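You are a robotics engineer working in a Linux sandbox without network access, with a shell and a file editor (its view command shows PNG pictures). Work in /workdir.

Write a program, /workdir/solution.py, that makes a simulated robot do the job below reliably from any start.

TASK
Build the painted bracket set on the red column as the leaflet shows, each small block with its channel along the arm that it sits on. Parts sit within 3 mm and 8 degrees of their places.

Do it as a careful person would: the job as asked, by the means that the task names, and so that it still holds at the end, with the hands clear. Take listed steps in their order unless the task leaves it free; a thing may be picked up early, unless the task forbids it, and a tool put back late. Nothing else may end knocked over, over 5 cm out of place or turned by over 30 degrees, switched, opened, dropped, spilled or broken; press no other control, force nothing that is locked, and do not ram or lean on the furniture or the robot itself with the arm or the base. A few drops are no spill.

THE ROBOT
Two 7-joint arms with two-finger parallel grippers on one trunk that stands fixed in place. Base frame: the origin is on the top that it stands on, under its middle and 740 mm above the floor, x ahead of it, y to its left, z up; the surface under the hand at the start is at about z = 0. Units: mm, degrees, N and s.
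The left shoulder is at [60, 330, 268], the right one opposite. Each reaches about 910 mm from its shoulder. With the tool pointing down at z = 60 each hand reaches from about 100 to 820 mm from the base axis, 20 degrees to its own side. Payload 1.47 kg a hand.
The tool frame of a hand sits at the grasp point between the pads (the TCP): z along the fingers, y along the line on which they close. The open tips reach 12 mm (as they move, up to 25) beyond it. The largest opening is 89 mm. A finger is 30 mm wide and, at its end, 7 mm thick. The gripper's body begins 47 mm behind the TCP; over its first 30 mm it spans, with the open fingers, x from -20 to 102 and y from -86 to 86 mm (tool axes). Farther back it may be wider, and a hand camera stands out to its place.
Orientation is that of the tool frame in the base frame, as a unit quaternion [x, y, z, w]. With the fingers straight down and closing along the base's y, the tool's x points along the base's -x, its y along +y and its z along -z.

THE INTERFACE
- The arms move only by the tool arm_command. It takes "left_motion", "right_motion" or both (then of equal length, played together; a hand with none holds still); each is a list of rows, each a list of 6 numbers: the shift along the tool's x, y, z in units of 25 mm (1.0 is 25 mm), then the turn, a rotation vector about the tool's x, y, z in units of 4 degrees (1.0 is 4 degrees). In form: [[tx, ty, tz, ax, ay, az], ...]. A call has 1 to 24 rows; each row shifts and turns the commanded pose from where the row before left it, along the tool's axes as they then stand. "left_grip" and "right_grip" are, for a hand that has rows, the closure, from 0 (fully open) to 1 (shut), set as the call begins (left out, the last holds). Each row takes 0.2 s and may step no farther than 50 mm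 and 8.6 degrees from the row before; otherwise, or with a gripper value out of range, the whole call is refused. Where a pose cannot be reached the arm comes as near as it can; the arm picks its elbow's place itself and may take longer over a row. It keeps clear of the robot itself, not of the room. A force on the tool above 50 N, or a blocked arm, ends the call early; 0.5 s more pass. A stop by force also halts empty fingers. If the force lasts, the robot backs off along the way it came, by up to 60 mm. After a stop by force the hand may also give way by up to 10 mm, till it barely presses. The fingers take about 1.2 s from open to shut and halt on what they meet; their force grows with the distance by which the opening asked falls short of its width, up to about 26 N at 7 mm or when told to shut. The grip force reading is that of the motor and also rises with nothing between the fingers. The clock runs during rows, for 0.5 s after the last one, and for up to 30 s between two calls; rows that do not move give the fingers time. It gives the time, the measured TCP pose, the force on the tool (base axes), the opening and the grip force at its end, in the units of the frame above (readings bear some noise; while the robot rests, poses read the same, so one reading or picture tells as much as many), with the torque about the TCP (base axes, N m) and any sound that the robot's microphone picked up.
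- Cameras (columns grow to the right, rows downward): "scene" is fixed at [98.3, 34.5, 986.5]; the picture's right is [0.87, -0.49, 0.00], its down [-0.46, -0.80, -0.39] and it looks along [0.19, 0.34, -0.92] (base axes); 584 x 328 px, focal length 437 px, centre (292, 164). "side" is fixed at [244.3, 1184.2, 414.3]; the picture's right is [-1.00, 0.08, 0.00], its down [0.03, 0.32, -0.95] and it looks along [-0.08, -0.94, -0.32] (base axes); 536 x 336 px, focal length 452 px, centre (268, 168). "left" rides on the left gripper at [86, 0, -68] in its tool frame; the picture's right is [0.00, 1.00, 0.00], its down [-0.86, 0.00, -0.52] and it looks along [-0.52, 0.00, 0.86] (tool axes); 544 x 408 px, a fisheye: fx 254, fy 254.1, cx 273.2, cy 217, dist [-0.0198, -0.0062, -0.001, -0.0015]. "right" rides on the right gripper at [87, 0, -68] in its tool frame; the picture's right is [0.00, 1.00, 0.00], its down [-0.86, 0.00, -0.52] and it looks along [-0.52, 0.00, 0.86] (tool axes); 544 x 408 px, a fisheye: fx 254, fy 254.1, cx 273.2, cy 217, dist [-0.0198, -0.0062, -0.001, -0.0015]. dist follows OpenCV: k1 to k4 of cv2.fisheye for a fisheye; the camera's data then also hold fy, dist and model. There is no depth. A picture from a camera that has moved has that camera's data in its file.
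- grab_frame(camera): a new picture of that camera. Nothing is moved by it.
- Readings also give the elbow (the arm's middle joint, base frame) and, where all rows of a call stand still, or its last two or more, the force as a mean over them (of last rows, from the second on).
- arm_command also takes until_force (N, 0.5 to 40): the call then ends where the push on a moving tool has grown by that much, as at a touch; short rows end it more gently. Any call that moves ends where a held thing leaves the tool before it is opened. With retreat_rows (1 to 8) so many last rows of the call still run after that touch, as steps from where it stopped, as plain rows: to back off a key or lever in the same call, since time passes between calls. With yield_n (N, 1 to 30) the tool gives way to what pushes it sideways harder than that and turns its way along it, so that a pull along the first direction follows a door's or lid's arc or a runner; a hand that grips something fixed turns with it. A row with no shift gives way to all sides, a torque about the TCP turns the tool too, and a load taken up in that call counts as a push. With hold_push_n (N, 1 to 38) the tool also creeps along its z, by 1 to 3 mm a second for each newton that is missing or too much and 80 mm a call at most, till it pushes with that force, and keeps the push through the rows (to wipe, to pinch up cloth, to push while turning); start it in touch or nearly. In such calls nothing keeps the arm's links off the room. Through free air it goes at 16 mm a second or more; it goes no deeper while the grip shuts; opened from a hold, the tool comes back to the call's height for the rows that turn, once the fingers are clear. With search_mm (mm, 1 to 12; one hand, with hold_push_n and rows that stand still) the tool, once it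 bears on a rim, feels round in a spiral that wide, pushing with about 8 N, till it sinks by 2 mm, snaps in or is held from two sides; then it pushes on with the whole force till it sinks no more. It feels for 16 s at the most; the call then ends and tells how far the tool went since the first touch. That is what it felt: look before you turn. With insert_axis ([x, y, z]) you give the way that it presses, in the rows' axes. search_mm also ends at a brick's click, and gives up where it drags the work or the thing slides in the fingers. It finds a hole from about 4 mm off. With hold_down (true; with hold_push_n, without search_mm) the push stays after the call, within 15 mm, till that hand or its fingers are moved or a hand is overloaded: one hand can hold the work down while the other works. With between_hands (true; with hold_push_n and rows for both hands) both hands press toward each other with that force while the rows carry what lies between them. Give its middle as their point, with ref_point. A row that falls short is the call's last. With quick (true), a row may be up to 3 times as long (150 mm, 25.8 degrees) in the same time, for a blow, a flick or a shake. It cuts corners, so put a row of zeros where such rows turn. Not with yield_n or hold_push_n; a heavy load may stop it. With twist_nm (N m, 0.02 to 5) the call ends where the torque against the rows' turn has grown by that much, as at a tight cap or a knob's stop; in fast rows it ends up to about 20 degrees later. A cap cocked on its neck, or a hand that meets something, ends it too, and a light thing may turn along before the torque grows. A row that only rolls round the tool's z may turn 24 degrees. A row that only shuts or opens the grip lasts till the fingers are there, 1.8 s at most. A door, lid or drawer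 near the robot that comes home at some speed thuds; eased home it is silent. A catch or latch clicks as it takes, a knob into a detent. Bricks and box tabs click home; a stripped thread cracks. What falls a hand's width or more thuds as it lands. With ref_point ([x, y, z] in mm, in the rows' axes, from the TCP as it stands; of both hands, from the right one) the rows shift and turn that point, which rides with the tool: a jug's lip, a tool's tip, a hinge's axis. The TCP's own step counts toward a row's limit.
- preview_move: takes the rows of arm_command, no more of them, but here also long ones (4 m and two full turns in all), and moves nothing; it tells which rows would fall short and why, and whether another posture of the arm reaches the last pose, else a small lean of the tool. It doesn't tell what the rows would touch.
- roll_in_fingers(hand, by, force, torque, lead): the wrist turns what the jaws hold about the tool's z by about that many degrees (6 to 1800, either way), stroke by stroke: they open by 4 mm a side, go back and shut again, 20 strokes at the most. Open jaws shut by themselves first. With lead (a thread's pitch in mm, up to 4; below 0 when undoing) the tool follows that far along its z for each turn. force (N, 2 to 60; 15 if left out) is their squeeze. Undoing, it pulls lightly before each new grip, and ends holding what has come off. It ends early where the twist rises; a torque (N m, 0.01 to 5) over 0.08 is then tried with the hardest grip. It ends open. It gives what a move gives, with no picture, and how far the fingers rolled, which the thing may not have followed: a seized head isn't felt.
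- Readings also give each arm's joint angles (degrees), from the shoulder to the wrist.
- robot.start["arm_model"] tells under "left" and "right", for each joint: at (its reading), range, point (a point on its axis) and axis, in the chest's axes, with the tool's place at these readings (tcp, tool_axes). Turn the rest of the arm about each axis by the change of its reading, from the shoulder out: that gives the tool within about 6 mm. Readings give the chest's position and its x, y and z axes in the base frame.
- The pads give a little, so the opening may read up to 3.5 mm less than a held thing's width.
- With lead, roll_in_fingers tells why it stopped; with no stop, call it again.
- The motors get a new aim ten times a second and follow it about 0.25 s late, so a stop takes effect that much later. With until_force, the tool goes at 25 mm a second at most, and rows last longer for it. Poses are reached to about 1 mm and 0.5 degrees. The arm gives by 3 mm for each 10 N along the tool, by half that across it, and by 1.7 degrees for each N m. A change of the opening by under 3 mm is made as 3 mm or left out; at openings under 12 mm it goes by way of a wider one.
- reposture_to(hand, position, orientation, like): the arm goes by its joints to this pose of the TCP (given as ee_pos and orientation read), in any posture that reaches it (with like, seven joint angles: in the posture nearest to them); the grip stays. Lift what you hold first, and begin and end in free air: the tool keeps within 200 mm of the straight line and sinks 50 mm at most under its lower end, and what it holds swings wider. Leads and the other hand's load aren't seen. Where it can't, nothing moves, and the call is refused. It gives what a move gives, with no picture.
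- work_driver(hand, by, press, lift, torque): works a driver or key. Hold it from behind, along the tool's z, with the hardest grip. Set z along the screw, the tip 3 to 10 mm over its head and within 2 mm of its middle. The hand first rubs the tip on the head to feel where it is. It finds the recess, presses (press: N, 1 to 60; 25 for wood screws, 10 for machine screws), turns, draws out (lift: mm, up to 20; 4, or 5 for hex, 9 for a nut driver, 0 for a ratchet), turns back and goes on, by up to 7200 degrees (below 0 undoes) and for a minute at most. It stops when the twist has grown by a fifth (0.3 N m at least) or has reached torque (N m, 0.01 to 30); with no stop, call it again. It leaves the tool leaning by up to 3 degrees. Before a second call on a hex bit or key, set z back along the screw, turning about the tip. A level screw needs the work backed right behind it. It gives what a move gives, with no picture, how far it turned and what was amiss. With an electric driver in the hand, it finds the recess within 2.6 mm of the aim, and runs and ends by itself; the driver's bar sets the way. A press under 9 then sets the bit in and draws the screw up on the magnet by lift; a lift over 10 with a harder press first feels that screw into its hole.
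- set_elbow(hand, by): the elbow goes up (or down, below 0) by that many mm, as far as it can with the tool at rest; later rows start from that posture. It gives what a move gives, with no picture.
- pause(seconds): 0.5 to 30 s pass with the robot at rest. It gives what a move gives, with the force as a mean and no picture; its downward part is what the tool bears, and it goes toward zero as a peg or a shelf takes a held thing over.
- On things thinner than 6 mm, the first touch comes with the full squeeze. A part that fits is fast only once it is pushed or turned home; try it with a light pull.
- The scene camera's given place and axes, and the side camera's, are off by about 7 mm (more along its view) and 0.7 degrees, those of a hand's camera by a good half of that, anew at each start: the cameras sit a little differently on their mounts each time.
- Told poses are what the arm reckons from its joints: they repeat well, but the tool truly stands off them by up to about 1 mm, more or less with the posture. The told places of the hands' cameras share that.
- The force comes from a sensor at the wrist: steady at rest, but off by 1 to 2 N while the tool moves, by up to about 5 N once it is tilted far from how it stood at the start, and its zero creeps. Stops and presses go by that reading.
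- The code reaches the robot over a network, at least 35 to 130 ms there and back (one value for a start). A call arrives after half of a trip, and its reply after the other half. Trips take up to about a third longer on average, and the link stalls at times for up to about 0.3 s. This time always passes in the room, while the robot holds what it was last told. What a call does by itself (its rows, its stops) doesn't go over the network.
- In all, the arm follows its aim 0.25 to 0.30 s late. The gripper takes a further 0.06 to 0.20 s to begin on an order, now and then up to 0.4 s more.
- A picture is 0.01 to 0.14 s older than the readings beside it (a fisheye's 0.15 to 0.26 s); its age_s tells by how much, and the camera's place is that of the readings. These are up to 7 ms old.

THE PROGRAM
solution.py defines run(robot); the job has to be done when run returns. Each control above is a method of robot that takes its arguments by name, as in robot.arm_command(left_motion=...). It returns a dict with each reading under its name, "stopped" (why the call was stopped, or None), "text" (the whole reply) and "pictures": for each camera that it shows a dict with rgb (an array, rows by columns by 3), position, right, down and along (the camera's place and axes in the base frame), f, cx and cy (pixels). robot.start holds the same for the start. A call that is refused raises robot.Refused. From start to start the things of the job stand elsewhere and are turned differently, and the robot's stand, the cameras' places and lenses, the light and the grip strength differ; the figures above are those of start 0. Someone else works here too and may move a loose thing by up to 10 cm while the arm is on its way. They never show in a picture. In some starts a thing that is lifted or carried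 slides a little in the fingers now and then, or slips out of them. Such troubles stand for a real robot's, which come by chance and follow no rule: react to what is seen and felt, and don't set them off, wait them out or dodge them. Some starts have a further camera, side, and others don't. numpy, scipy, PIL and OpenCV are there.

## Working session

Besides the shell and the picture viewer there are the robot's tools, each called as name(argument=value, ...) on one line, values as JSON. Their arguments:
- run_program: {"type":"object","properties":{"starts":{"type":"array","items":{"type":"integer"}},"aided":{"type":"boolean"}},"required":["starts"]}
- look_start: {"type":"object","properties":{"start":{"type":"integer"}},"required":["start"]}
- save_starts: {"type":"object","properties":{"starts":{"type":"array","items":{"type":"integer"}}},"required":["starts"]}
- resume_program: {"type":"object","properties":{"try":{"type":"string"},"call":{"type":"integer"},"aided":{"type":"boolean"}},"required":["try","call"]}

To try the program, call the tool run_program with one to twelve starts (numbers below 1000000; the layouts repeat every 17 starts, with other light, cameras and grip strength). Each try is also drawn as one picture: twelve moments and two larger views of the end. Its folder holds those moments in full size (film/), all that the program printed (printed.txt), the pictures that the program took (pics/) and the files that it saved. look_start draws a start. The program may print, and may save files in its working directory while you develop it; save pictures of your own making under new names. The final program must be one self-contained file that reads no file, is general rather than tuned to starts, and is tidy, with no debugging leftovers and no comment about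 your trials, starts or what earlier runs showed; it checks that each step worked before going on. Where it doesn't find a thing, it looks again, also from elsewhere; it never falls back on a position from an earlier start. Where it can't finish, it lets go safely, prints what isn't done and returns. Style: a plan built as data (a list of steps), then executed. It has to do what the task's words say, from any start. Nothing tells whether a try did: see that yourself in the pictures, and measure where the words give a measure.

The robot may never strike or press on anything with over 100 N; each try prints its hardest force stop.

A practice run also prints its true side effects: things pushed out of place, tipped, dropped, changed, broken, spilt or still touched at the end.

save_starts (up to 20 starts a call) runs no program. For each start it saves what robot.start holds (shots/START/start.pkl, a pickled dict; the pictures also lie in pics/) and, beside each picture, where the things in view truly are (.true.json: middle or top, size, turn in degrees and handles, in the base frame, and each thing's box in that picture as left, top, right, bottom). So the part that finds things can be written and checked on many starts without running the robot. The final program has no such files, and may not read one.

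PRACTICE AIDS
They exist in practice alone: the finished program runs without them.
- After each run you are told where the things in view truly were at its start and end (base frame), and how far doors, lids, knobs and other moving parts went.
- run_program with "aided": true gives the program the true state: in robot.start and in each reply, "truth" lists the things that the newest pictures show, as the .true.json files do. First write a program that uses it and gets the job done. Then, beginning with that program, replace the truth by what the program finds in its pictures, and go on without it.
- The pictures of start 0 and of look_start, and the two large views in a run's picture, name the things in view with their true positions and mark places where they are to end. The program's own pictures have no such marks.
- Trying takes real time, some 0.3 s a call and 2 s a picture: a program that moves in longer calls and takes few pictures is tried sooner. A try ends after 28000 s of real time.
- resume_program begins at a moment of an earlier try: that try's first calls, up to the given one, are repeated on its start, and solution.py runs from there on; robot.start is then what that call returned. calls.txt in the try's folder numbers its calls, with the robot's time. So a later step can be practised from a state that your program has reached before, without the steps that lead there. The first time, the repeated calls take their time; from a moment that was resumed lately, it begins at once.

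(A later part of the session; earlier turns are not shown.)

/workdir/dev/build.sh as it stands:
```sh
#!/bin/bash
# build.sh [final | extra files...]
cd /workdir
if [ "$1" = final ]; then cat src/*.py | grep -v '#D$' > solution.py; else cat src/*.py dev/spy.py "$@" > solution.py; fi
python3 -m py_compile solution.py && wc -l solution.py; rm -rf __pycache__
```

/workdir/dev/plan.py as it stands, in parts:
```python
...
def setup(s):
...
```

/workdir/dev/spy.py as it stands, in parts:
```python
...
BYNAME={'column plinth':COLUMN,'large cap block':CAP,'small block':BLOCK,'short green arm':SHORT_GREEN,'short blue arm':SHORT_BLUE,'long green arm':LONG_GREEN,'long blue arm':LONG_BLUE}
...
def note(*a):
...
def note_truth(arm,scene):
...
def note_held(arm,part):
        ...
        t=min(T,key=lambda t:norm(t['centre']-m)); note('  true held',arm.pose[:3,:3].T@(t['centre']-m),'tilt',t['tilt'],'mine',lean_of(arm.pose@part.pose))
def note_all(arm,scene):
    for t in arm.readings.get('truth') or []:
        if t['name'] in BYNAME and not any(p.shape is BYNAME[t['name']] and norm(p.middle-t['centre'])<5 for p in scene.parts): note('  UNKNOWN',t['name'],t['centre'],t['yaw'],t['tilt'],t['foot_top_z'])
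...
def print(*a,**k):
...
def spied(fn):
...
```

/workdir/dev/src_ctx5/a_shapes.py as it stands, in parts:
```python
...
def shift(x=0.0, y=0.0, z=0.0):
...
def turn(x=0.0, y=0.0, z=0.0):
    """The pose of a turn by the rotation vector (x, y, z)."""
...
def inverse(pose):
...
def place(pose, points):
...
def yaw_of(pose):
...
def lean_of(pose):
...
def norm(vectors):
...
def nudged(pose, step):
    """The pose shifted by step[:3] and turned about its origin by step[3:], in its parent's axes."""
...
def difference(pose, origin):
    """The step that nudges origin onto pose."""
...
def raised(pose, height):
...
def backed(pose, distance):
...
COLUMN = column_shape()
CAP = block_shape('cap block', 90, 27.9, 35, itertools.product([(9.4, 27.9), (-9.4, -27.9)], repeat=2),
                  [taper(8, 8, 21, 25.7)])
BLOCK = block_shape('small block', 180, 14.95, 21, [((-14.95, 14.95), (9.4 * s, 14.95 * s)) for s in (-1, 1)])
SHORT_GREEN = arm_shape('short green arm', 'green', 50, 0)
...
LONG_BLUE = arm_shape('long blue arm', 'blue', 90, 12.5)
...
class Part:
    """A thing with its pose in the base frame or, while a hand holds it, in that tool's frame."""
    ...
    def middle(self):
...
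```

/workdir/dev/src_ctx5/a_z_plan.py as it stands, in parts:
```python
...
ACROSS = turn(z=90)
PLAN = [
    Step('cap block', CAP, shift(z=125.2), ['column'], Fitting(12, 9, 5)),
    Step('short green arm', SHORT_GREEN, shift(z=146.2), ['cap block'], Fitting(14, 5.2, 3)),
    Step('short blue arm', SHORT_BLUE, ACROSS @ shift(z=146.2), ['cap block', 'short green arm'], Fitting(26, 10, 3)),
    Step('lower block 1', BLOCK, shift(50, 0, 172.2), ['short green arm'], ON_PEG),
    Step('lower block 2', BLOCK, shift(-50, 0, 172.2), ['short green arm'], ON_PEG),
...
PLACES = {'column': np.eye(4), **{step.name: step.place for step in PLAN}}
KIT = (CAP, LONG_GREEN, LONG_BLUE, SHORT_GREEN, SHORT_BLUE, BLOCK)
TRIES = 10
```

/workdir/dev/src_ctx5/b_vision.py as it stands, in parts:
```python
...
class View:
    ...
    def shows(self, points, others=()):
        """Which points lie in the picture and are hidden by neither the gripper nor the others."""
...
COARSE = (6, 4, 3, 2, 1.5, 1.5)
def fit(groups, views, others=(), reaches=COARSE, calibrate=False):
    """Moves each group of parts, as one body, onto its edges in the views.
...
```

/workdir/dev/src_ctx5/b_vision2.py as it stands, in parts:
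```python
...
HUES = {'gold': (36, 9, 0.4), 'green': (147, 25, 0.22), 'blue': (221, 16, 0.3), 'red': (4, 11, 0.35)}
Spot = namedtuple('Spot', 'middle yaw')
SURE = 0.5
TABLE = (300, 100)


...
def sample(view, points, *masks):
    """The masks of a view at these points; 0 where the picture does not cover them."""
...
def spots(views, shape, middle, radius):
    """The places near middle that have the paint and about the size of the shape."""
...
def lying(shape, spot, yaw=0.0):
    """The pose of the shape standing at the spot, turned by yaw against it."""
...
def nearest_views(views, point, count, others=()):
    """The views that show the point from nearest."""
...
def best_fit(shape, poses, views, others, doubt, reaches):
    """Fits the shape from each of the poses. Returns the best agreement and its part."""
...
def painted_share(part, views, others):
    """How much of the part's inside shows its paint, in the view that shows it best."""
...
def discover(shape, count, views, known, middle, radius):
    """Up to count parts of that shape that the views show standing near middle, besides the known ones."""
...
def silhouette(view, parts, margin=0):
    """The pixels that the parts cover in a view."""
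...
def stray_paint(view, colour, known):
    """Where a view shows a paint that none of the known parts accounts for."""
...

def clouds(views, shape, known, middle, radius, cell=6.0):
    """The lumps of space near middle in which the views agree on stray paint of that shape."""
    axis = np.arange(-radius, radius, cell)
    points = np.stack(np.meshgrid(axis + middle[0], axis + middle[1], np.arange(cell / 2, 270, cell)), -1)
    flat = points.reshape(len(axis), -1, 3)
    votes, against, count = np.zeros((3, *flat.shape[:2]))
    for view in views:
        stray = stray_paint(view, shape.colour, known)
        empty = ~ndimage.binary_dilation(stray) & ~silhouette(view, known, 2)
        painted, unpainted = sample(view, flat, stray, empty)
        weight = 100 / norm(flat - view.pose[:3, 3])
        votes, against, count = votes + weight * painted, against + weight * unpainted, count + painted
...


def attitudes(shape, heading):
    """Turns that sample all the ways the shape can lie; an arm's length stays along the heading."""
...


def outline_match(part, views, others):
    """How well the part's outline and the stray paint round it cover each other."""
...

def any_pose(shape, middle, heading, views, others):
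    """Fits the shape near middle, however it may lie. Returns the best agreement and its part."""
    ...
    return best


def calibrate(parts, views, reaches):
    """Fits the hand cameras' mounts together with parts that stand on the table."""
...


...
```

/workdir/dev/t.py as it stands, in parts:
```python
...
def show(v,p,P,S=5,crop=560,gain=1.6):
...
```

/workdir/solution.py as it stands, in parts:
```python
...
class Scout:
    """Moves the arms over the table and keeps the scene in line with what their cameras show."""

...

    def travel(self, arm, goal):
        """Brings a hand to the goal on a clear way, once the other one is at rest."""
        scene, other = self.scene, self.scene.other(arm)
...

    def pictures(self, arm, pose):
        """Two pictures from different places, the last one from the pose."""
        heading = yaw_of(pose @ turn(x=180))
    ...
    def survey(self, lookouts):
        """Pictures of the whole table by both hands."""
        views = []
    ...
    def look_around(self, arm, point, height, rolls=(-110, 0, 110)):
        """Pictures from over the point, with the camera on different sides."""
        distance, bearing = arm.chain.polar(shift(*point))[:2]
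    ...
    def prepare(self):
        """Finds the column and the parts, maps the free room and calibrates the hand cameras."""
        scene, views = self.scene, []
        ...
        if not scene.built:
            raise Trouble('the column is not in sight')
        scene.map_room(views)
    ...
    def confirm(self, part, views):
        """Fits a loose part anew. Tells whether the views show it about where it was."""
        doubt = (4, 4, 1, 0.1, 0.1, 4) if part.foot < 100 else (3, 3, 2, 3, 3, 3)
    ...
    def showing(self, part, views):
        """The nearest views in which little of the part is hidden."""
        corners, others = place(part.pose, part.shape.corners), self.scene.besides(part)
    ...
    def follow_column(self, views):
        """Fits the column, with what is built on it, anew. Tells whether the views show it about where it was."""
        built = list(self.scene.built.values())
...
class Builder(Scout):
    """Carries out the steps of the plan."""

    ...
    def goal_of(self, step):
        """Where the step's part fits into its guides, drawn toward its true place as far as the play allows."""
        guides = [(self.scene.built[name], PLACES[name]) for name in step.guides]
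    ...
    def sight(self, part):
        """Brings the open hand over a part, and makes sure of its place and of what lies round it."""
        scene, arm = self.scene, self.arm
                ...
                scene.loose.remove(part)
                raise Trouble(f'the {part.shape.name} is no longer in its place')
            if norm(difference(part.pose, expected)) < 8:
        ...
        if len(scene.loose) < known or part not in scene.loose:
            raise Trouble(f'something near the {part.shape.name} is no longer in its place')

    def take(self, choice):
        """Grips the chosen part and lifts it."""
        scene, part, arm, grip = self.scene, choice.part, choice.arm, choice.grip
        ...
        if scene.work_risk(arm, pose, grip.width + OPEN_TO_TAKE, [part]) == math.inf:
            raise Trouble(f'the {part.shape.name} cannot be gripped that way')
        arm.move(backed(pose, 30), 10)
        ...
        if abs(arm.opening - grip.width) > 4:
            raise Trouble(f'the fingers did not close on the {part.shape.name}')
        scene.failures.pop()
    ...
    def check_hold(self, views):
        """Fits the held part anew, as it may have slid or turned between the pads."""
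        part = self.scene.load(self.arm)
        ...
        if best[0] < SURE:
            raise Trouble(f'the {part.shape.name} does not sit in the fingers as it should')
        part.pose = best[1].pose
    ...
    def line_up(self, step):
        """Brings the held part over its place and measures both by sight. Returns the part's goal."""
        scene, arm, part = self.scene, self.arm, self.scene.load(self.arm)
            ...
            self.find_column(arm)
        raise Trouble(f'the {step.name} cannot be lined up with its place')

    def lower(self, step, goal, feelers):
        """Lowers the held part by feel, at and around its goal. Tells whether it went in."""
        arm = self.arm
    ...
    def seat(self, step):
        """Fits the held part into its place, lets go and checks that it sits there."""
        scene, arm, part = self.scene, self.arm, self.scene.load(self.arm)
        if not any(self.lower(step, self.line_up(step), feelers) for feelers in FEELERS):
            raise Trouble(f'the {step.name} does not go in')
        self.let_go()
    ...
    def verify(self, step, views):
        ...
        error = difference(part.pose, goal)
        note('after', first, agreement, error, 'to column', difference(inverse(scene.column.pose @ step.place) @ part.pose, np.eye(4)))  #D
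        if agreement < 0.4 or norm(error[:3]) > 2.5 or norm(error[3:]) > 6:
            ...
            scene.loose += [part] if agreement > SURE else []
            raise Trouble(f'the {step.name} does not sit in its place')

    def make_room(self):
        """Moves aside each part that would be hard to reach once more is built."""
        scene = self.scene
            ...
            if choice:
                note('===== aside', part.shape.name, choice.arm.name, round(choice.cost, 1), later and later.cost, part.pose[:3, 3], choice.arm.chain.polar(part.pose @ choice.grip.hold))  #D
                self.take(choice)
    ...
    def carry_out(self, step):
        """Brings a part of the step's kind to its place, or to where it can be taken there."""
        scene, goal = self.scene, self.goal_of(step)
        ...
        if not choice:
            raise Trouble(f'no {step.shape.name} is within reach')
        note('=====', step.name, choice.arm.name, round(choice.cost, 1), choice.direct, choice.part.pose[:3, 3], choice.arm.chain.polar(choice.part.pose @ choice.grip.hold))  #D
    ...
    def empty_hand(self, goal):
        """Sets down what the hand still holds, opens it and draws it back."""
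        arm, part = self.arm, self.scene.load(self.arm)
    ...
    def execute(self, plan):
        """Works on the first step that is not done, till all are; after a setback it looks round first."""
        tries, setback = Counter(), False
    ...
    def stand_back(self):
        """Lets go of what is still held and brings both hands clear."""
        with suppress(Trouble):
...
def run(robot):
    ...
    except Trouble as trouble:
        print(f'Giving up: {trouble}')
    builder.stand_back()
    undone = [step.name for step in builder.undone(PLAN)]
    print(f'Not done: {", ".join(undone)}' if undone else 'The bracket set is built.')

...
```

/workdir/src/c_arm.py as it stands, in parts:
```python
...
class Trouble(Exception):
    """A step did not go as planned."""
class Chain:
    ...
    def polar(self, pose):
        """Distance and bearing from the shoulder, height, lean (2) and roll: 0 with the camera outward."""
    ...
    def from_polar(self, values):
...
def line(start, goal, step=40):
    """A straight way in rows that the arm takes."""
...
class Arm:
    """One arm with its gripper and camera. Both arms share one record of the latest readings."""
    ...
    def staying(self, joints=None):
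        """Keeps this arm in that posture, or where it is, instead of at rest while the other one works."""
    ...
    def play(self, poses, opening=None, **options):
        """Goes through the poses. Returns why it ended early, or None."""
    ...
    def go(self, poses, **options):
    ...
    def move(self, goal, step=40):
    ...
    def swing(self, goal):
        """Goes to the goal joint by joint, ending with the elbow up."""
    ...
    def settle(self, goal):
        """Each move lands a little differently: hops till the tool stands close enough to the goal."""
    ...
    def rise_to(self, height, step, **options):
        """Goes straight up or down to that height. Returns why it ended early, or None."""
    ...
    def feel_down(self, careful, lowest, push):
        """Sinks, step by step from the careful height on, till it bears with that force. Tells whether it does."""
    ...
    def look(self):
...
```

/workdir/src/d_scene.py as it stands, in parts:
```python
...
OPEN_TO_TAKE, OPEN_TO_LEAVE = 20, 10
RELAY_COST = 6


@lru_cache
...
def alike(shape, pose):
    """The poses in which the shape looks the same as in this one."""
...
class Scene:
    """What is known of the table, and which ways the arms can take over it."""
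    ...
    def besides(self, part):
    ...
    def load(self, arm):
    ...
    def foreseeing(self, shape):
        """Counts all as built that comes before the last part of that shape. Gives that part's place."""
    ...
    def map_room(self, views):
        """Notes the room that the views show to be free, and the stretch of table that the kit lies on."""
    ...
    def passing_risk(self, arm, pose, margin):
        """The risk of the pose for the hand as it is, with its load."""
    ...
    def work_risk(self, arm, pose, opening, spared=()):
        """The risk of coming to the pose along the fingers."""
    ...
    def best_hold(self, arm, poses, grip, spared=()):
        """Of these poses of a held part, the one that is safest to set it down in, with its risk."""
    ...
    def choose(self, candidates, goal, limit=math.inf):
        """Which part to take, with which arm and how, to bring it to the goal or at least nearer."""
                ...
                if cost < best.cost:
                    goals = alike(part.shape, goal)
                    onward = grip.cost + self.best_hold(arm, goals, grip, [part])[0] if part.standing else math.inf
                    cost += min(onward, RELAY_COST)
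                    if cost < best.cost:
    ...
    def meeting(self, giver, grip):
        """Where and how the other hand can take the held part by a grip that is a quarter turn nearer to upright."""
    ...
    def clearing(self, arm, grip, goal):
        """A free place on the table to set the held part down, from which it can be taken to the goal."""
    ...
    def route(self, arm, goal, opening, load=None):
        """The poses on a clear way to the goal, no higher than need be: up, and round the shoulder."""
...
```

```bash
cd /workdir; cat > src/e_job.py <<'EOF'


# ---------------------------------------------------------------- keeping track of things

# Where each hand looks from: distance and bearing from its shoulder, and the camera's side.
LOOKOUTS = [(400, 65, -100), (400, 25, 100), (560, 15, 0), (420, -15, -100), (560, -30, 0), (400, -50, 100)]
MORE_LOOKOUTS = [(320, -60, -60), (540, -50, 110), (300, -10, 30), (560, -5, -110), (300, 35, -40), (520, 50, 110)]
PLAY = np.array([0.2, 0.2, 0.5, 0, 0, 0.3])


def nearest(poses, pose):
    return min(poses, key=lambda other: norm(difference(other, pose)))


class Scout:
    """Moves the arms over the table and keeps the scene in line with what their cameras show."""

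    def __init__(self, robot):
        readings = dict(robot.start)
        self.arms = [Arm(robot, name, readings) for name in ('left', 'right')]
        self.scene = Scene(self.arms)

    def travel(self, arm, goal):
        """Brings a hand to the goal on a clear way, once the other one is at rest."""
        scene, other = self.scene, self.scene.other(arm)
        if other.space is other.resting_space and norm(difference(other.aim, other.rest)) > 10 and goal is not arm.rest:
            self.travel(other, other.rest)
        change = difference(goal, arm.aim)
        if norm(change[:3]) > 120 or norm(change[3:]) > 25 or any(
                scene.passing_risk(arm, pose, 1) == math.inf for pose in line(arm.aim, goal, 20)):
            first, *vias = scene.route(arm, goal, arm.opening, scene.load(arm))
            arm.move(first)
            for via in vias:
                arm.swing(via)
        arm.move(goal, 25)

    def pictures(self, arm, pose):
        """Two pictures from different places, the last one from the pose."""
        heading = yaw_of(pose @ turn(x=180))
        sides = [shift(*place(turn(z=heading + direction), (60, 0, height))) @ pose
                 for height in (5, 40) for direction in (180, 135, -135, 90, -90, 0)]
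        risks = [self.scene.passing_risk(arm, side, 6) + 0.2 * rank for rank, side in enumerate(sides)]
        views = []
        for stand in ([sides[np.argmin(risks)]] if min(risks) < math.inf else []) + [pose]:
            self.travel(arm, stand)
            views.append(arm.look())
        return views

    def survey(self, lookouts):
        """Pictures of the whole table by both hands."""
        views = []
        for arm, (distance, bearing, roll) in itertools.product(self.arms, lookouts):
            with suppress(Trouble):
                self.travel(arm, arm.chain.from_polar([distance, bearing * arm.side, 340, 0, 0, roll * arm.side]))
                views.append(arm.look())
        return views

    def look_around(self, point, height, arm=None):
        """Pictures from over the point, with the camera on different sides."""
        arm = arm or min(self.arms, key=lambda arm: abs(arm.chain.polar(shift(*point))[0] - 400))
        distance, bearing = arm.chain.polar(shift(*point))[:2]
        views = []
        for roll in (-110, 0, 110):
            for up, out in itertools.product((0, 50, 100, 150, 220), (0, -90, 90)):
                pose = arm.chain.from_polar([np.clip(distance + out, 250, 600), bearing, height + up, 0, 0, roll])
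                if self.scene.passing_risk(arm, pose, 25) < 1:
                    with suppress(Trouble):
                        self.travel(arm, pose)
                        views.append(arm.look())
                    break
        return views

    def prepare(self):
        """Finds the column and the parts, maps the free room and calibrates the hand cameras."""
        scene, views = self.scene, []
        for arm in self.arms:
            arm.move(raised(arm.aim, max(0, 350 - arm.aim[2, 3])))
            self.travel(arm, arm.rest)
        for lookouts in (LOOKOUTS, MORE_LOOKOUTS):
            views += self.survey(lookouts)
            calibrate([Part(shape, lying(shape, spot)) for shape in KIT for spot in spots(views, shape, TABLE, 700)],
                      views, (10, 8, 6, 4, 3, 2))
            for column in discover(COLUMN, 1, views, [], TABLE, 750):
                column.pose = nearest(alike(COLUMN, column.pose), shift(*column.pose[:3, 3]) @ ACROSS)
                scene.built, scene.loose = {'column': column}, []
                for shape in KIT:
                    scene.loose += discover(shape, self.missing(shape), views, scene.parts, column.middle, 520)
            if scene.built and not any(map(self.missing, KIT)):
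                break
        if not scene.built:
            raise Trouble('the column is not in sight')
        scene.map_room(views)
        for arm in self.arms[::-1]:
            views += self.look_around(scene.column.middle, 190, arm)
        agreement = calibrate(scene.parts, views, (3, 2, 1.5, 1.5))
        self.update(views, scene.parts)
        self.find_missing(views, scene.column.middle)
        note('prepare', agreement, [arm.mount for arm in self.arms], len(scene.loose), len(views))  #D
        scene.map_room(views)

    def missing(self, shape):
        return sum(step.shape is shape for step in PLAN) - sum(part.shape is shape for part in self.scene.parts)

    def goal_of(self, step):
        """Where the step's part fits into its guides, drawn toward its true place as far as the play allows."""
        guides = [(self.scene.built[name], PLACES[name]) for name in step.guides]
        planned = np.vstack([place(pose, part.shape.corners) for part, pose in guides])
        actual = np.vstack([place(part.pose, part.shape.corners) for part, _ in guides])
        a, b = ((points - points.mean(0))[:, :2] @ (1, 1j) for points in (planned, actual))
        frame = shift(*actual.mean(0)) @ turn(z=np.angle(np.vdot(a, b), deg=True)) @ shift(*-planned.mean(0))
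        goal = frame @ step.place
        return nudged(goal, difference(self.scene.column.pose @ step.place, goal).clip(-PLAY, PLAY))

    def sits(self, part, step):
        """Whether the part is at the place of that step."""
        error = difference(nearest(alike(part.shape, part.pose), self.goal_of(step)), self.goal_of(step))
        return part.shape is step.shape and norm(error[:3]) < 2.5 and norm(error[3:]) < 6

    def confirm(self, part, views):
        """Fits a loose part anew. Tells whether the views show it about where it was."""
        doubt = ON_TABLE if part.standing else (3, 3, 2, 3, 3, 3)
        agreement, fitted = best_fit(part.shape, [part.pose], views, self.scene.besides(part), doubt, COARSE)
        note('confirm', part.shape.name, agreement, fitted and difference(fitted.pose, part.pose))  #D
        if agreement > SURE:
            part.pose = fitted.pose
        return agreement > SURE

    def showing(self, part, views):
        """The nearest views in which little of the part is hidden."""
        corners, others = place(part.pose, part.shape.corners), self.scene.besides(part)
        clear = [view for view in views if view.shows(corners, others).mean() > 0.6]
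        return nearest_views(clear, part.middle, 4)

    def update(self, views, parts):
        """Fits those of the parts anew that are loose, and forgets the ones that are no longer there."""
        scene = self.scene
        for part in [part for part in parts if part in scene.loose and part.holder is None]:
            showing = self.showing(part, views)
            if showing and not self.confirm(part, showing) and painted_share(part, showing, scene.parts) < 0.7:
                scene.loose.remove(part)

    def verify(self, step, views):
        """Measures a built part and forgets it if it is gone or off its place. Tells whether it is there."""
        scene, part, goal = self.scene, self.scene.built[step.name], self.goal_of(step)
        others, rim = scene.besides(part), step.fitting.rim
        fitted = Part(part.shape, part.pose)
        agreement, = fit([([fitted], (1, 1, 1, 1, 1, 1))], views, others, (3, 2, 1.5, 1.5))
        first = agreement  #D
        if agreement < 0.75:
            poses = [raised(goal, height) @ turn(y=pitch) for height in (0, rim / 2, rim) for pitch in (0, -8, 8)]
            rival, twin = best_fit(part.shape, poses, views, others, (3, 3, 3, 5, 5, 4), COARSE)
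            if rival > max(agreement + 0.1, SURE):
                agreement, fitted = rival, twin
        note('after', step.name, first, agreement, painted_share(fitted, views, others), difference(fitted.pose, goal), 'to column', difference(inverse(scene.column.pose @ step.place) @ fitted.pose, np.eye(4)))  #D
        if agreement > 0.4 and self.sits(fitted, step) and painted_share(fitted, views, others) > 0.7:
            part.pose = fitted.pose
        else:
            del scene.built[step.name]
        return step.name in scene.built

    def inspect(self, views):
        """Verifies what is built from the top down, as far as it takes to find parts in their places."""
        built = self.scene.built
        for step in reversed(PLAN):
            if step.name in built and not any(step.name in upper.guides for upper in PLAN if upper.name in built):
                showing = self.showing(built[step.name], views)
                if showing:
                    self.verify(step, showing)

    def follow_column(self, views):
        """Fits the column, with what is built on it, anew. Tells whether the views show it about where it was."""
        built = list(self.scene.built.values())
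        fitted = [Part(part.shape, part.pose) for part in built]
        agreement, = fit([(fitted, (3, 3, 1, 0.05, 0.05, 2))], views, self.scene.loose)
        note('column', agreement, difference(fitted[0].pose, built[0].pose))  #D
        if agreement > SURE:
            for part, twin in zip(built, fitted):
                part.pose = twin.pose
        return agreement > SURE

    def find_column(self):
        """Looks for the column, which may have been moved with all that is built on it. Returns the views."""
        scene = self.scene
        views = self.look_around(scene.column.middle, 310)
        for lookouts in ((), LOOKOUTS):
            views += self.survey(lookouts)
            if self.follow_column(nearest_views(views, scene.column.middle, 3)):
                return views
            for found in discover(COLUMN, 1, views, [], scene.column.middle, 200):
                change = nearest(alike(COLUMN, found.pose), scene.column.pose) @ inverse(scene.column.pose)
                for part in scene.built.values():
                    part.pose = change @ part.pose
                self.follow_column(nearest_views(views, scene.column.middle, 3))
                return views
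        raise Trouble('the column is not in sight')

    def adopt(self, part):
        """Counts a part that was found as built, if it sits in a place that is due, or else as loose."""
        scene = self.scene
        for step in PLAN:
            if step.name not in scene.built and set(step.guides) <= set(scene.built) and self.sits(part, step):
                part.pose = nearest(alike(part.shape, part.pose), self.goal_of(step))
                scene.built[step.name] = part
                return
        scene.loose.append(part)

    def find_missing(self, views, point):
        """Takes a close look at each lump of stray paint, high ones and those near the point first."""
        scene = self.scene
        colours = {shape.colour for shape in KIT if self.missing(shape)}
        lumps = [lump for colour in sorted(colours) for lump in clouds(views, colour, scene.parts, scene.column.middle)]
        for lump in sorted(lumps, key=lambda lump: norm(lump.middle[:2] - point[:2]) - 3 * lump.top):
            shapes = [shape for shape in KIT if shape.colour == lump.colour and self.missing(shape)]
            if shapes and all(part.shape.distance(place(inverse(part.pose), lump.middle)) > 0
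                              for part in scene.parts if part.shape.colour == lump.colour):
                close = self.look_around(lump.middle, lump.top + 70)
                agreement, part = any_pose(shapes, lump, close + views, scene.parts)
                note('lump', lump.colour, lump.middle, lump.top, len(close), agreement, part and (part.shape.name, part.middle, lean_of(part.pose), part.foot, part.standing))  #D
                if agreement > 0.6:
                    self.adopt(part)

    def search(self, point, whole=True):
        """Looks round the point and over the column, and then farther till the place of each part is known."""
        views = self.look_around(point, 310)
        if whole:
            views += self.find_column()
            self.inspect(views)
        for lookouts in ((), LOOKOUTS, MORE_LOOKOUTS):
            views += self.survey(lookouts)
            self.update(views, self.scene.parts)
            self.find_missing(views, point)
            if not any(map(self.missing, KIT)):
                break
        note_all(self.arms[0], self.scene)  #D


# ---------------------------------------------------------------- building

# Where a part is tried when it does not go in at once: toward the camera and across.
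FEELERS = [[(0, 0), (-1.2, 0), (1.2, 0), (0, 1.1), (0, -1.1)],
           [(0, 0), (-2.4, 0), (2.4, 0), (-1.2, 1.1), (-1.2, -1.1), (1.2, 1.1), (1.2, -1.1), (-3.6, 0), (3.6, 0)]]


class Builder(Scout):
    """Carries out the steps of the plan."""

    def __init__(self, robot):
        super().__init__(robot)
        self.arm, self.grip, self.weighed = self.arms[0], None, set()

    def sight(self, part):
        """Brings the open hand over a part, and makes sure of its place and of what lies round it."""
        scene = self.scene
        for _ in range(3):
            expected = part.pose
            views = self.pictures(self.arm, backed(part.pose @ self.grip.hold, 40))
            if not self.confirm(part, views):
                scene.loose.remove(part)
                raise Trouble(f'the {part.shape.name} is no longer in its place')
            if norm(difference(part.pose, expected)) < 8:
                break
        known = len(scene.loose)
        self.update(views, [other for other in scene.besides(part) if norm(other.middle - part.middle) < 170])
        if len(scene.loose) < known:
            raise Trouble(f'something near the {part.shape.name} is no longer in its place')

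    def grasp(self, choice):
        """Closes the fingers on the chosen part."""
        scene, part, arm, grip = self.scene, choice.part, choice.arm, choice.grip
        self.arm, self.grip = arm, grip
        scene.failures.append(part.pose @ grip.hold)
        arm.grip(grip.opening)
        self.sight(part)
        pose = part.pose @ grip.hold
        if scene.work_risk(arm, pose, grip.opening, [part]) == math.inf:
            raise Trouble(f'the {part.shape.name} cannot be gripped that way')
        arm.move(backed(pose, 30), 10)
        arm.go(line(arm.aim, pose, 5) + [pose], until_force=10)
        arm.grip(0)
        note('gripped', arm.opening, difference(arm.pose, pose))  #D
        if not self.holding():
            raise Trouble(f'the fingers did not close on the {part.shape.name}')
        scene.failures.pop()
        meant = inverse(grip.hold)
        part.pose = nudged(meant, difference(inverse(arm.pose) @ part.pose, meant) * BETWEEN_PADS)
        part.holder = arm

    def holding(self):
        return abs(self.arm.opening - self.grip.width) < 4

    def take(self, choice):
        """Grips the chosen part and lifts it."""
        rise = 8 if choice.part.foot < 100 else 40
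        self.grasp(choice)
        self.arm.move(raised(self.arm.aim, rise), 4)
        self.arm.move(backed(self.arm.aim, 37), 13)

    def hand_over(self):
        """Passes the held part to the other hand, which can set it down nearer to upright."""
        scene, giver, grip, part = self.scene, self.arm, self.grip, self.scene.load(self.arm)
        choice, held = scene.meeting(giver, grip), part.pose
        note('meeting', choice.cost, choice.part.middle, giver.chain.polar(choice.part.pose @ grip.hold), choice.arm.chain.polar(choice.part.pose @ choice.grip.hold))  #D
        self.travel(giver, choice.part.pose @ inverse(held))
        part.pose, part.holder = giver.pose @ held, None
        with giver.staying(), suppress(Trouble):
            self.grasp(choice._replace(part=part))
        if part.holder is None:
            note('handover failed')  #D
            self.arm, self.grip, part.pose, part.holder = giver, grip, held, giver
            scene.loose = [part, *(other for other in scene.loose if other is not part)]
        leaver = scene.other(self.arm)
        with self.arm.staying():
            leaver.grip(45)
            leaver.move(backed(leaver.aim, 70), 10)
            self.travel(leaver, leaver.rest)

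    def check_hold(self, views):
        """Fits the held part anew, as it may have slid or turned between the pads."""
        part = self.scene.load(self.arm)
        others = self.scene.besides(part)
        best = Part(part.shape, part.pose, self.arm)
        agreement, = fit([([best], (2, 0.7, 0.1, 0.3, 0.1, 0.4))], views, others)
        first, steady = agreement, best  #D
        needed = agreement + 0.15
        for x, z, pitch in itertools.product((0, -4, 4, -9, 9, -14, 14), (0, 4), (0, -7, 7)) if needed < 1 else ():
            slid = Part(part.shape, shift(x, 0, z + 20) @ turn(y=pitch) @ shift(z=-20) @ part.pose, self.arm)
            rival, = fit([([slid], (4, 0.4, 3, 0.2, 5, 0.3))], views, others, COARSE[1:])
            if rival > max(needed, agreement):
                agreement, best = rival, slid
        note('hold', first, agreement, 'steady' if best is steady else 'SLID', difference(best.pose, part.pose))  #D
        if agreement < SURE or not self.holding():
            raise Trouble(f'the {part.shape.name} does not sit in the fingers as it should')
        part.pose, self.grip = best.pose, self.grip._replace(hold=inverse(best.pose))
        note_held(self.arm, part)  #D

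    def let_go(self):
        arm, part = self.arm, self.scene.load(self.arm)
        part.pose, part.holder = arm.pose @ part.pose, None
        arm.grip(self.grip.width + OPEN_TO_LEAVE)
        arm.move(backed(arm.aim, 10), 5)
        arm.move(backed(arm.aim, 35), 12)

    def set_down(self, rest):
        """Sets the held part on the table in that pose. One that is left to tip over is no longer known."""
        arm, part = self.arm, self.scene.load(self.arm)
        pose = rest @ inverse(part.pose)
        self.travel(arm, raised(backed(pose, 30), 20))
        arm.move(raised(pose, 16), 10)
        arm.rise_to(pose[2, 3] - 6, 2, until_force=5)
        self.let_go()
        part.pose = rest
        if not part.standing:
            self.scene.loose.remove(part)

    def line_up(self, step):
        """Brings the held part over its place and measures both by sight. Returns the part's goal."""
        scene, arm, part = self.scene, self.arm, self.scene.load(self.arm)
        for _ in range(3):
            risk, goal = scene.best_hold(arm, alike(part.shape, self.goal_of(step)), self.grip)
            if risk == math.inf:
                break
            views = self.pictures(arm, raised(goal @ inverse(part.pose), step.fitting.rim + 25))
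            self.check_hold(views)
            if not self.follow_column(views):
                self.find_column()
                continue
            guides = [([scene.built[name]], (0.6, 0.6, 0.3, 0.1, 0.1, 1)) for name in step.guides]
            agreement = fit(guides, views, scene.parts, (2, 1.5, 1.5))
            note('guides', agreement)  #D
            goal = nearest(alike(part.shape, self.goal_of(step)), goal)
            if scene.best_hold(arm, [raised(goal, 1)], self.grip)[0] < math.inf:
                return goal
        raise Trouble(f'the {step.name} cannot be lined up with its place')

    def lower(self, fitting, goal, feelers):
        """Lowers the held part by feel, at and around its goal. Tells whether it went in."""
        arm, (rim, ledge, push) = self.arm, fitting
        pose = goal @ inverse(self.scene.load(arm).pose)
        heading, seat = turn(z=yaw_of(pose @ turn(x=180))), pose[2, 3]
        arm.go(line(arm.aim, raised(pose, rim + 5), 4), until_force=6)
        for along, across in feelers:
            arm.settle(shift(*place(heading, (along, across, rim + 3))) @ pose)
            bears = arm.feel_down(seat + ledge + 2.5, seat - 5, push)
            note('down', (along, across), difference(arm.pose, pose), arm.readings[arm.name + '_force'], bears)  #D
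            if not self.holding():
                raise Trouble('the part slipped out of the fingers')
            if bears and arm.pose[2, 3] < seat + ledge / 2:
                arm.move(raised(arm.aim, 1.2))
                return True
            arm.rise_to(seat + rim + 4, 3)
            if not bears:
                break
        arm.move(raised(pose, rim + 25), 6)
        return False

    def seat(self, step):
        """Fits the held part into its place, lets go and checks that it sits there."""
        scene, arm, part = self.scene, self.arm, self.scene.load(self.arm)
        if not any(self.lower(step.fitting, self.line_up(step), feelers) for feelers in FEELERS):
            raise Trouble(f'the {step.name} does not go in')
        self.let_go()
        scene.loose.remove(part)
        part.pose = nearest(alike(part.shape, part.pose), self.goal_of(step))
        scene.built[step.name] = part
        if not self.verify(step, self.pictures(arm, arm.aim)):
            raise Trouble(f'the {step.name} does not sit in its place')
        note_truth(arm, scene)  #D

    def put_aside(self):
        """Sets the held part down where it can still be reached when it is due."""
        with self.scene.foreseeing(self.scene.load(self.arm).shape) as goal:
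            rest = self.scene.clearing(self.arm, self.grip, goal)
        self.set_down(rest)

    def clear_up(self):
        """Brings each part that lies askew, or on what is built, back onto its foot on the table."""
        scene = self.scene
        for _ in range(TRIES):
            astray = sorted((part for part in scene.loose if not part.standing), key=lambda part: -part.middle[2])
            choice = scene.choose(astray, None)
            if not choice:
                return
            note('===== rescue', choice.part.shape.name, choice.arm.name, round(choice.cost, 1), choice.part.middle, lean_of(choice.part.pose), lean_of(choice.grip.rest), choice.arm.chain.polar(choice.part.pose @ choice.grip.hold))  #D
            self.take(choice)
            if choice.part.shape.colour != 'gold' and lean_of(self.grip.rest) > 45:
                self.hand_over()
            self.put_aside()
            self.search(choice.part.middle, whole=False)

    def make_room(self):
        """Moves aside each part that would be hard to reach once more is built."""
        scene = self.scene
        for part in [part for part in scene.loose if part not in self.weighed and part.standing]:
            with scene.foreseeing(part.shape) as goal:
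                later = scene.choose([part], goal)
            choice = scene.choose([part], goal, later.cost - 5.5 if later else math.inf)
            if choice:
                note('===== aside', part.shape.name, choice.arm.name, round(choice.cost, 1), later and later.cost, part.pose[:3, 3], choice.arm.chain.polar(part.pose @ choice.grip.hold))  #D
                self.take(choice)
                self.put_aside()
            self.weighed.add(part)

    def carry_out(self, step):
        """Brings a part of the step's kind to its place, or to where it can be taken there."""
        scene, goal = self.scene, self.goal_of(step)
        candidates = sorted((part for part in scene.loose if part.shape is step.shape and part.standing),
                            key=lambda part: norm(part.middle[:2] - scene.column.middle[:2]))
        choice = scene.choose(candidates, goal)
        if not choice:
            raise Trouble(f'no {step.shape.name} is within reach')
        note('=====', step.name, choice.arm.name, round(choice.cost, 1), choice.direct, choice.part.pose[:3, 3], choice.arm.chain.polar(choice.part.pose @ choice.grip.hold))  #D
        self.take(choice)
        if choice.direct:
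            self.seat(step)
        else:
            self.set_down(scene.clearing(self.arm, self.grip, goal))

    def empty_hand(self):
        """Sets down what the hand still holds, opens it and draws it back."""
        arm, part = self.arm, self.scene.load(self.arm)
        if part:
            arm.grip(0)
            if self.holding():
                arm.move(raised(arm.aim, 10), 5)
                self.put_aside()
                return
            self.scene.loose.remove(part)
        if self.grip:
            arm.grip(max(arm.opening, self.grip.opening))
            arm.play(line(arm.aim, backed(arm.aim, 30), 10))

    def undone(self, plan):
        return [step for step in plan if step.name not in self.scene.built]

    def execute(self, plan):
        """Works on the first step that is not done, till all are; after a setback it looks round first."""
        tries, setback = Counter(), False
        while self.undone(plan):
            due = self.undone(plan)[0].name
            tries[due] += 1
            if tries[due] > TRIES:
                raise Trouble(f'the {due} could not be set in its place')
            try:
                if setback:
                    point = self.arm.pose[:3, 3]
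                    self.empty_hand()
                    self.search(point)
                setback = False
                self.clear_up()
                self.make_room()
                for step in self.undone(plan)[:1]:
                    self.carry_out(step)
                if not self.undone(plan):
                    self.inspect(self.find_column())
                    setback = True
            except Trouble as trouble:
                print(f'Setback at the {due}: {trouble}')
                setback = True

    def stand_back(self):
        """Lets go of what is still held and brings both hands clear."""
        with suppress(Trouble):
            if self.scene.load(self.arm):
                self.empty_hand()
        for arm in self.arms:
            with suppress(Trouble):
                self.travel(arm, arm.rest)


def run(robot):
    builder = Builder(robot)
    try:
        builder.prepare()
        builder.execute(PLAN)
    except Trouble as trouble:
        print(f'Giving up: {trouble}')
    builder.stand_back()
    undone = [step.name for step in builder.undone(PLAN)]
    print(f'Not done: {", ".join(undone)}' if undone else 'The bracket set is built.')
EOF
python3 - <<'EOF'
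p='/workdir/src/b_vision2.py'; s=open(p).read()
s=s.replace("Spot = namedtuple('Spot', 'middle yaw')\n","Spot = namedtuple('Spot', 'middle yaw')\nLump = namedtuple('Lump', 'colour middle top heading')\nON_TABLE = (4, 4, 1, 0.1, 0.1, 4)\n")
a=s.index("def clouds("); b=s.index("def attitudes(")
s=s[:a]+'''def clouds(views, colour, known, middle, radius=600, cell=6.0):
    """The lumps of space near middle in which the views agree on stray paint of that colour."""
    axis = np.arange(-radius, radius, cell)
    points = np.stack(np.meshgrid(axis + middle[0], axis + middle[1], np.arange(cell / 2, 270, cell)), -1)
    flat = points.reshape(len(axis), -1, 3)
    votes, against, count = np.zeros((3, *flat.shape[:2]))
    for view in views:
        stray = stray_paint(view, colour, known)
        empty = ~ndimage.binary_dilation(stray) & ~silhouette(view, known, 2)
        painted, unpainted = sample(view, flat, stray, empty)
        weight = 100 / norm(flat - view.pose[:3, 3])
        votes, against, count = votes + weight * painted, against + weight * unpainted, count + painted
    labels, _ = ndimage.label(((votes > 3 * against) & (count > 1.6)).reshape(points.shape[:3]), np.ones((3, 3, 3)))
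    lumps = [points[window][labels[window] == i + 1] for i, window in enumerate(ndimage.find_objects(labels))]
    return [Lump(colour, lump.mean(0), lump[:, 2].max(), np.linalg.eigh(np.cov(lump.T))[1][:, -1])
            for lump in lumps if 2e3 < len(lump) * cell ** 3 < 8e5]


'''+s[b:]
a=s.index("def any_pose("); b=s.index("def calibrate(")
s=s[:a]+'''def any_pose(shapes, lump, views, others):
    """Fits one of the shapes to the lump, however it may lie. Returns the best agreement and its part."""
    views = nearest_views(views, lump.middle, 4, others) or nearest_views(views, lump.middle, 4)
    rough, rated = [], [(0.0, None)]
    for shape, slide in itertools.product(shapes, (0,) if lump.colour == 'gold' else (0, -12, 12)):
        for attitude in attitudes(shape, lump.heading):
            part = Part(shape, shift(*lump.middle) @ attitude @ shift(slide, 0, -shape.middle[2]))
            part.pose = raised(part.pose, max(0, -part.foot))
            rough.append((fit([([part], (8, 8, 8, 15, 15, 15))], views[:3], others, (8, 5, 3, 2))[0], part))
    for _, part in sorted(rough, key=lambda entry: -entry[0])[:15]:
        trials = [(part, (4, 4, 4, 8, 8, 8), 0)]
        if lean_of(part.pose) < 15 and part.foot < 8:
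            trials.append((Part(part.shape, shift(*part.pose[:2, 3]) @ turn(z=yaw_of(part.pose))), ON_TABLE, 0.04))
        for trial, doubt, bonus in trials:
            agreement, = fit([([trial], doubt)], views, others, (4, 3, 2, 1.5, 1.5))
            if trial.foot > -4:
                rated.append((math.sqrt(agreement * outline_match(trial, views, others)) + bonus, trial))
    return max(rated, key=lambda entry: entry[0])


'''+s[b:]
open(p,'w').write(s)
p='/workdir/src/d_scene.py'; s=open(p).read()
s=s.replace("RELAY_COST = 6\n","RELAY_COST = 6\nBETWEEN_PADS = np.array([1, 0, 1, 0, 1, 0])\n")
s=s.replace('''                    goals = alike(part.shape, goal)
                    onward = grip.cost + self.best_hold(arm, goals, grip, [part])[0] if part.standing else math.inf
''','''                    onward = RELAY_COST
                    if part.standing:
                        onward = grip.cost + self.best_hold(arm, alike(part.shape, goal), grip, [part])[0]
''')
open(p,'w').write(s)
p='/workdir/src/a_z_plan.py'; s=open(p).read()
s=s.replace("TRIES = 10","TRIES = 12")
open(p,'w').write(s)
EOF
dev/build.sh
cat > /tmp/m1.py <<'EOF'
exec(open('/workdir/dev/plan.py').read().split("if __name__=='__main__':\n  for")[0])
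S,arms,col=setup(3)
for shape in (SHORT_GREEN,LONG_BLUE):
  for roll in (90,-90,180):
    part=[p for p in S.loose if p.shape is shape][0]; keep=part.pose
    part.pose=shift(*keep[:2,3],0)@turn(z=yaw_of(keep))@turn(x=roll); part.pose=raised(part.pose,-part.foot)
    t0=time.time(); c=S.choose([part],None); print(shape.name,roll,c and (round(c.cost,1),c.arm.name,c.grip.width,c.grip.opening,round(lean_of(c.grip.rest)),c.grip.hold[:3,3]),round(time.time()-t0,1))
    if c:
        part.pose=inverse(c.grip.hold); part.holder=c.arm; t0=time.time()
        try:
            m=S.meeting(c.arm,c.grip); print('   meet',round(m.cost,2),m.part.middle,round(lean_of(m.grip.rest)),m.grip.hold[:3,3],c.arm.chain.polar(m.part.pose@c.grip.hold),m.arm.chain.polar(m.part.pose@m.grip.hold),round(time.time()-t0,1))
        except Trouble as e: print('   ',e,round(time.time()-t0,1))
    part.pose=keep; part.holder=None
for lean in (64,90,180):
  for side in (0,90):
    part=[p for p in S.loose if p.shape is BLOCK][0]; keep=part.pose
    part.pose=shift(*keep[:2,3],0)@turn(z=yaw_of(keep))@turn(x=lean)@turn(z=side); part.pose=raised(part.pose,-part.foot)
    t0=time.time(); c=S.choose([part],None); print(lean,side,c and (round(c.cost,1),c.arm.name,c.grip.width,c.grip.opening,round(lean_of(c.grip.rest)),c.arm.chain.polar(part.pose@c.grip.hold)),round(time.time()-t0,1))
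    part.pose=inverse(c.grip.hold); part.holder=c.arm; c.arm.aim=c.arm.rest; t0=time.time()
    with S.foreseeing(BLOCK) as goal: r=S.clearing(c.arm,c.grip,goal)
    print('    ',r[:3,3],lean_of(r),c.arm.chain.polar(r@c.grip.hold),round(time.time()-t0,1))
    part.pose=keep; part.holder=None
EOF
OMP_NUM_THREADS=1 python3 /tmp/m1.py
```

```text
1813 solution.py
short green arm 90 (np.float64(16.5), 'right', 26, 46, 90, array([-25.  ,  19.85,  13.  ])) 0.6
   meet 0.5 [405.92  10.26 161.13] 0 [48.84  0.   31.79] [477.28  41.16 173.37 -43.22  -0.   -71.16] [420.83 -42.69 171.77  47.55 -15.28  21.41] 0.7
short green arm -90 (np.float64(16.5), 'right', 26, 46, 90, array([-31.79, -18.66,  13.  ])) 0.6
   meet 0.5 [305.75 129.95 161.49] 0 [48.84  0.   31.79] [508.14  65.56 172.38  45.76  15.65  76.09] [363.75 -36.19 172.48 -45.76 -15.65 177.83] 0.4
short green arm 180 (24.8, 'right', 18, 38, 180, array([-31.84,  -0.  ,  -5.79])) 0.5
   meet 0.5 [305.75 129.95 138.51] 90 [ 31.79 -18.66  13.  ] [508.05  65.57 154.1   45.76  15.65  76.08] [346.81 -36.51 154.   -45.76 -15.65 178.15] 0.5
long blue arm 90 (15.0, 'left', 26, 46, 90, array([56.  , 19.85, 25.5 ])) 0.5
   meet 0.5 [491.8  105.8  165.41] 0 [-66.84   0.    44.29] [543.01 -26.48 181.93 -43.22  -0.   176.48] [584.28  51.25 180.33  47.55  15.28  90.03] 0.1
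long blue arm -90 (15.0, 'left', 26, 46, 90, array([-56.  , -19.85,  25.5 ])) 0.4
   meet 0.5 [408.2  -14.2  165.41] 0 [66.84  0.   44.29] [496.61 -38.06 181.93  43.22  -0.    68.06] [401.34  42.05 180.33 -47.55 -15.28 -20.77] 0.7
long blue arm 180 (24.0, 'left', 18, 38, 180, array([56. , -0. ,  5.5])) 0.8
   meet 0.5 [ 300.   -135.91  134.09] 90 [-56.   -19.85  25.5 ] [489.62 -67.92 146.11  45.    -0.    67.92] [345.25  31.06 146.01 -45.    -0.   -31.06] 0.1
64 0 (np.float64(7.6), 'right', 30, 50, 0, array([413.34,  79.34,  34.85,   0.  ,  19.  ,  79.66])) 0.5
     [434.97  67.47   0.  ] 0.0 [536.95  47.78  28.61  -0.   -45.   -47.78] 1.7
64 90 (np.float64(7.6), 'right', 30, 50, 0, array([413.34,  79.34,  34.85,   0.  ,  19.  ,  79.66])) 0.5
     [434.97  67.47   0.  ] 0.0 [536.95  47.78  28.61   0.   -45.   -47.78] 1.9
90 0 (np.float64(10.0), 'right', 30, 50, 30, array([413.37,  79.36,  33.95,   0.  ,  15.  ,  79.64])) 0.6
     [434.97  67.47   5.46] 29.99999999999998 [541.92  47.2   32.1    0.   -45.   -47.2 ] 1.9
90 90 (np.float64(10.0), 'right', 30, 50, 30, array([413.37,  79.36,  33.95,   0.  ,  15.  ,  79.64])) 0.6
     [434.97  67.47   5.46] 30.000000000000004 [541.92  47.2   32.1    0.   -45.   -47.2 ] 1.9
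180 0 (19.9, 'left', 30, 50, 120, array([282.45, -70.83,  30.13,   0.  ,  15.  , -40.17])) 1.1
     [434.97  67.47  23.45] 119.99999999999999 [ 461.53  -34.64   33.54    0.    -45.   -145.36] 0.2
180 90 (19.9, 'left', 30, 50, 120, array([281.83, -69.  ,  30.13,  -0.  ,  15.  ,  48.  ])) 1.2
     [434.97  67.47  23.45] 119.99999999999999 [453.81 -35.32  33.54   0.   -45.    35.32] 0.2
```

```bash
cd /workdir
cat > dev/exp7.py <<'EOF'

def run2(robot):
    b=Builder(robot); b.prepare(); S=b.scene
    rng=np.random.default_rng(int(abs(robot.start['left_ee_pos'][0])*10))
    for shape in SHAPES:
        try:
            with S.foreseeing(shape) as goal: pass
            c=S.choose([p for p in S.loose if p.shape is shape and p.standing],goal)
            if not c: note('no choice'); continue
            b.take(c); A=b.arm
            r=S.clearing(A,b.grip,goal)
            h=rng.uniform(130,300)
            top=raised(r@b.grip.hold,h)
            b.travel(A,top)
            d=rng.normal(size=2); d*=rng.uniform(5,20)/norm(d); w=rng.normal(size=3); w*=7/norm(w)
            if shape.colour!='gold': w=A.aim[:3,:3]@np.array([7*rng.choice([-1,1]),0,0])
            A.play([nudged(A.aim,np.r_[d,0,w]*i) for i in (1,2)]); 
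            A.play([nudged(A.aim,np.r_[d,0,w]*i) for i in (1,2,3)],89)
            note('#### DROP',shape.name,h,A.pose[:3,3])
        except Trouble as e: print('exp',e)
        for k in range(4):
            try:
                point=b.arm.pose[:3,3]; b.empty_hand(); b.search(point); b.clear_up()
                note('#### STATE',[s.name for s in KIT if b.missing(s)],[p.shape.name for p in S.loose if not p.standing])
                break
            except Trouble as e: print('exp setback',e)
    b.stand_back()
SHAPES=[SHORT_GREEN,BLOCK,LONG_BLUE,BLOCK,CAP]
run=spied(run2)
EOF
python3 - <<'EOF'
p='/workdir/dev/spy.py'; s=open(p).read()
s=s.replace('''def note_all(arm,scene):
''','''def note_near(arm,middle):
    T=[t for t in arm.readings.get('truth') or [] if t['name'] in BYNAME]
    if T:
        t=min(T,key=lambda t:norm(t['centre']-middle)); note('  true near',t['name'],t['centre'],t['yaw'],t['tilt'])
def note_all(arm,scene):
''')
open(p,'w').write(s)
p='/workdir/src/e_job.py'; s=open(p).read()
s=s.replace('''                if agreement > 0.6:
''','''                note_near(self.arms[0], lump.middle)  #D
                if agreement > 0.6:
''')
open(p,'w').write(s)
EOF
dev/build.sh dev/exp7.py
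```

```text
1847 solution.py
```

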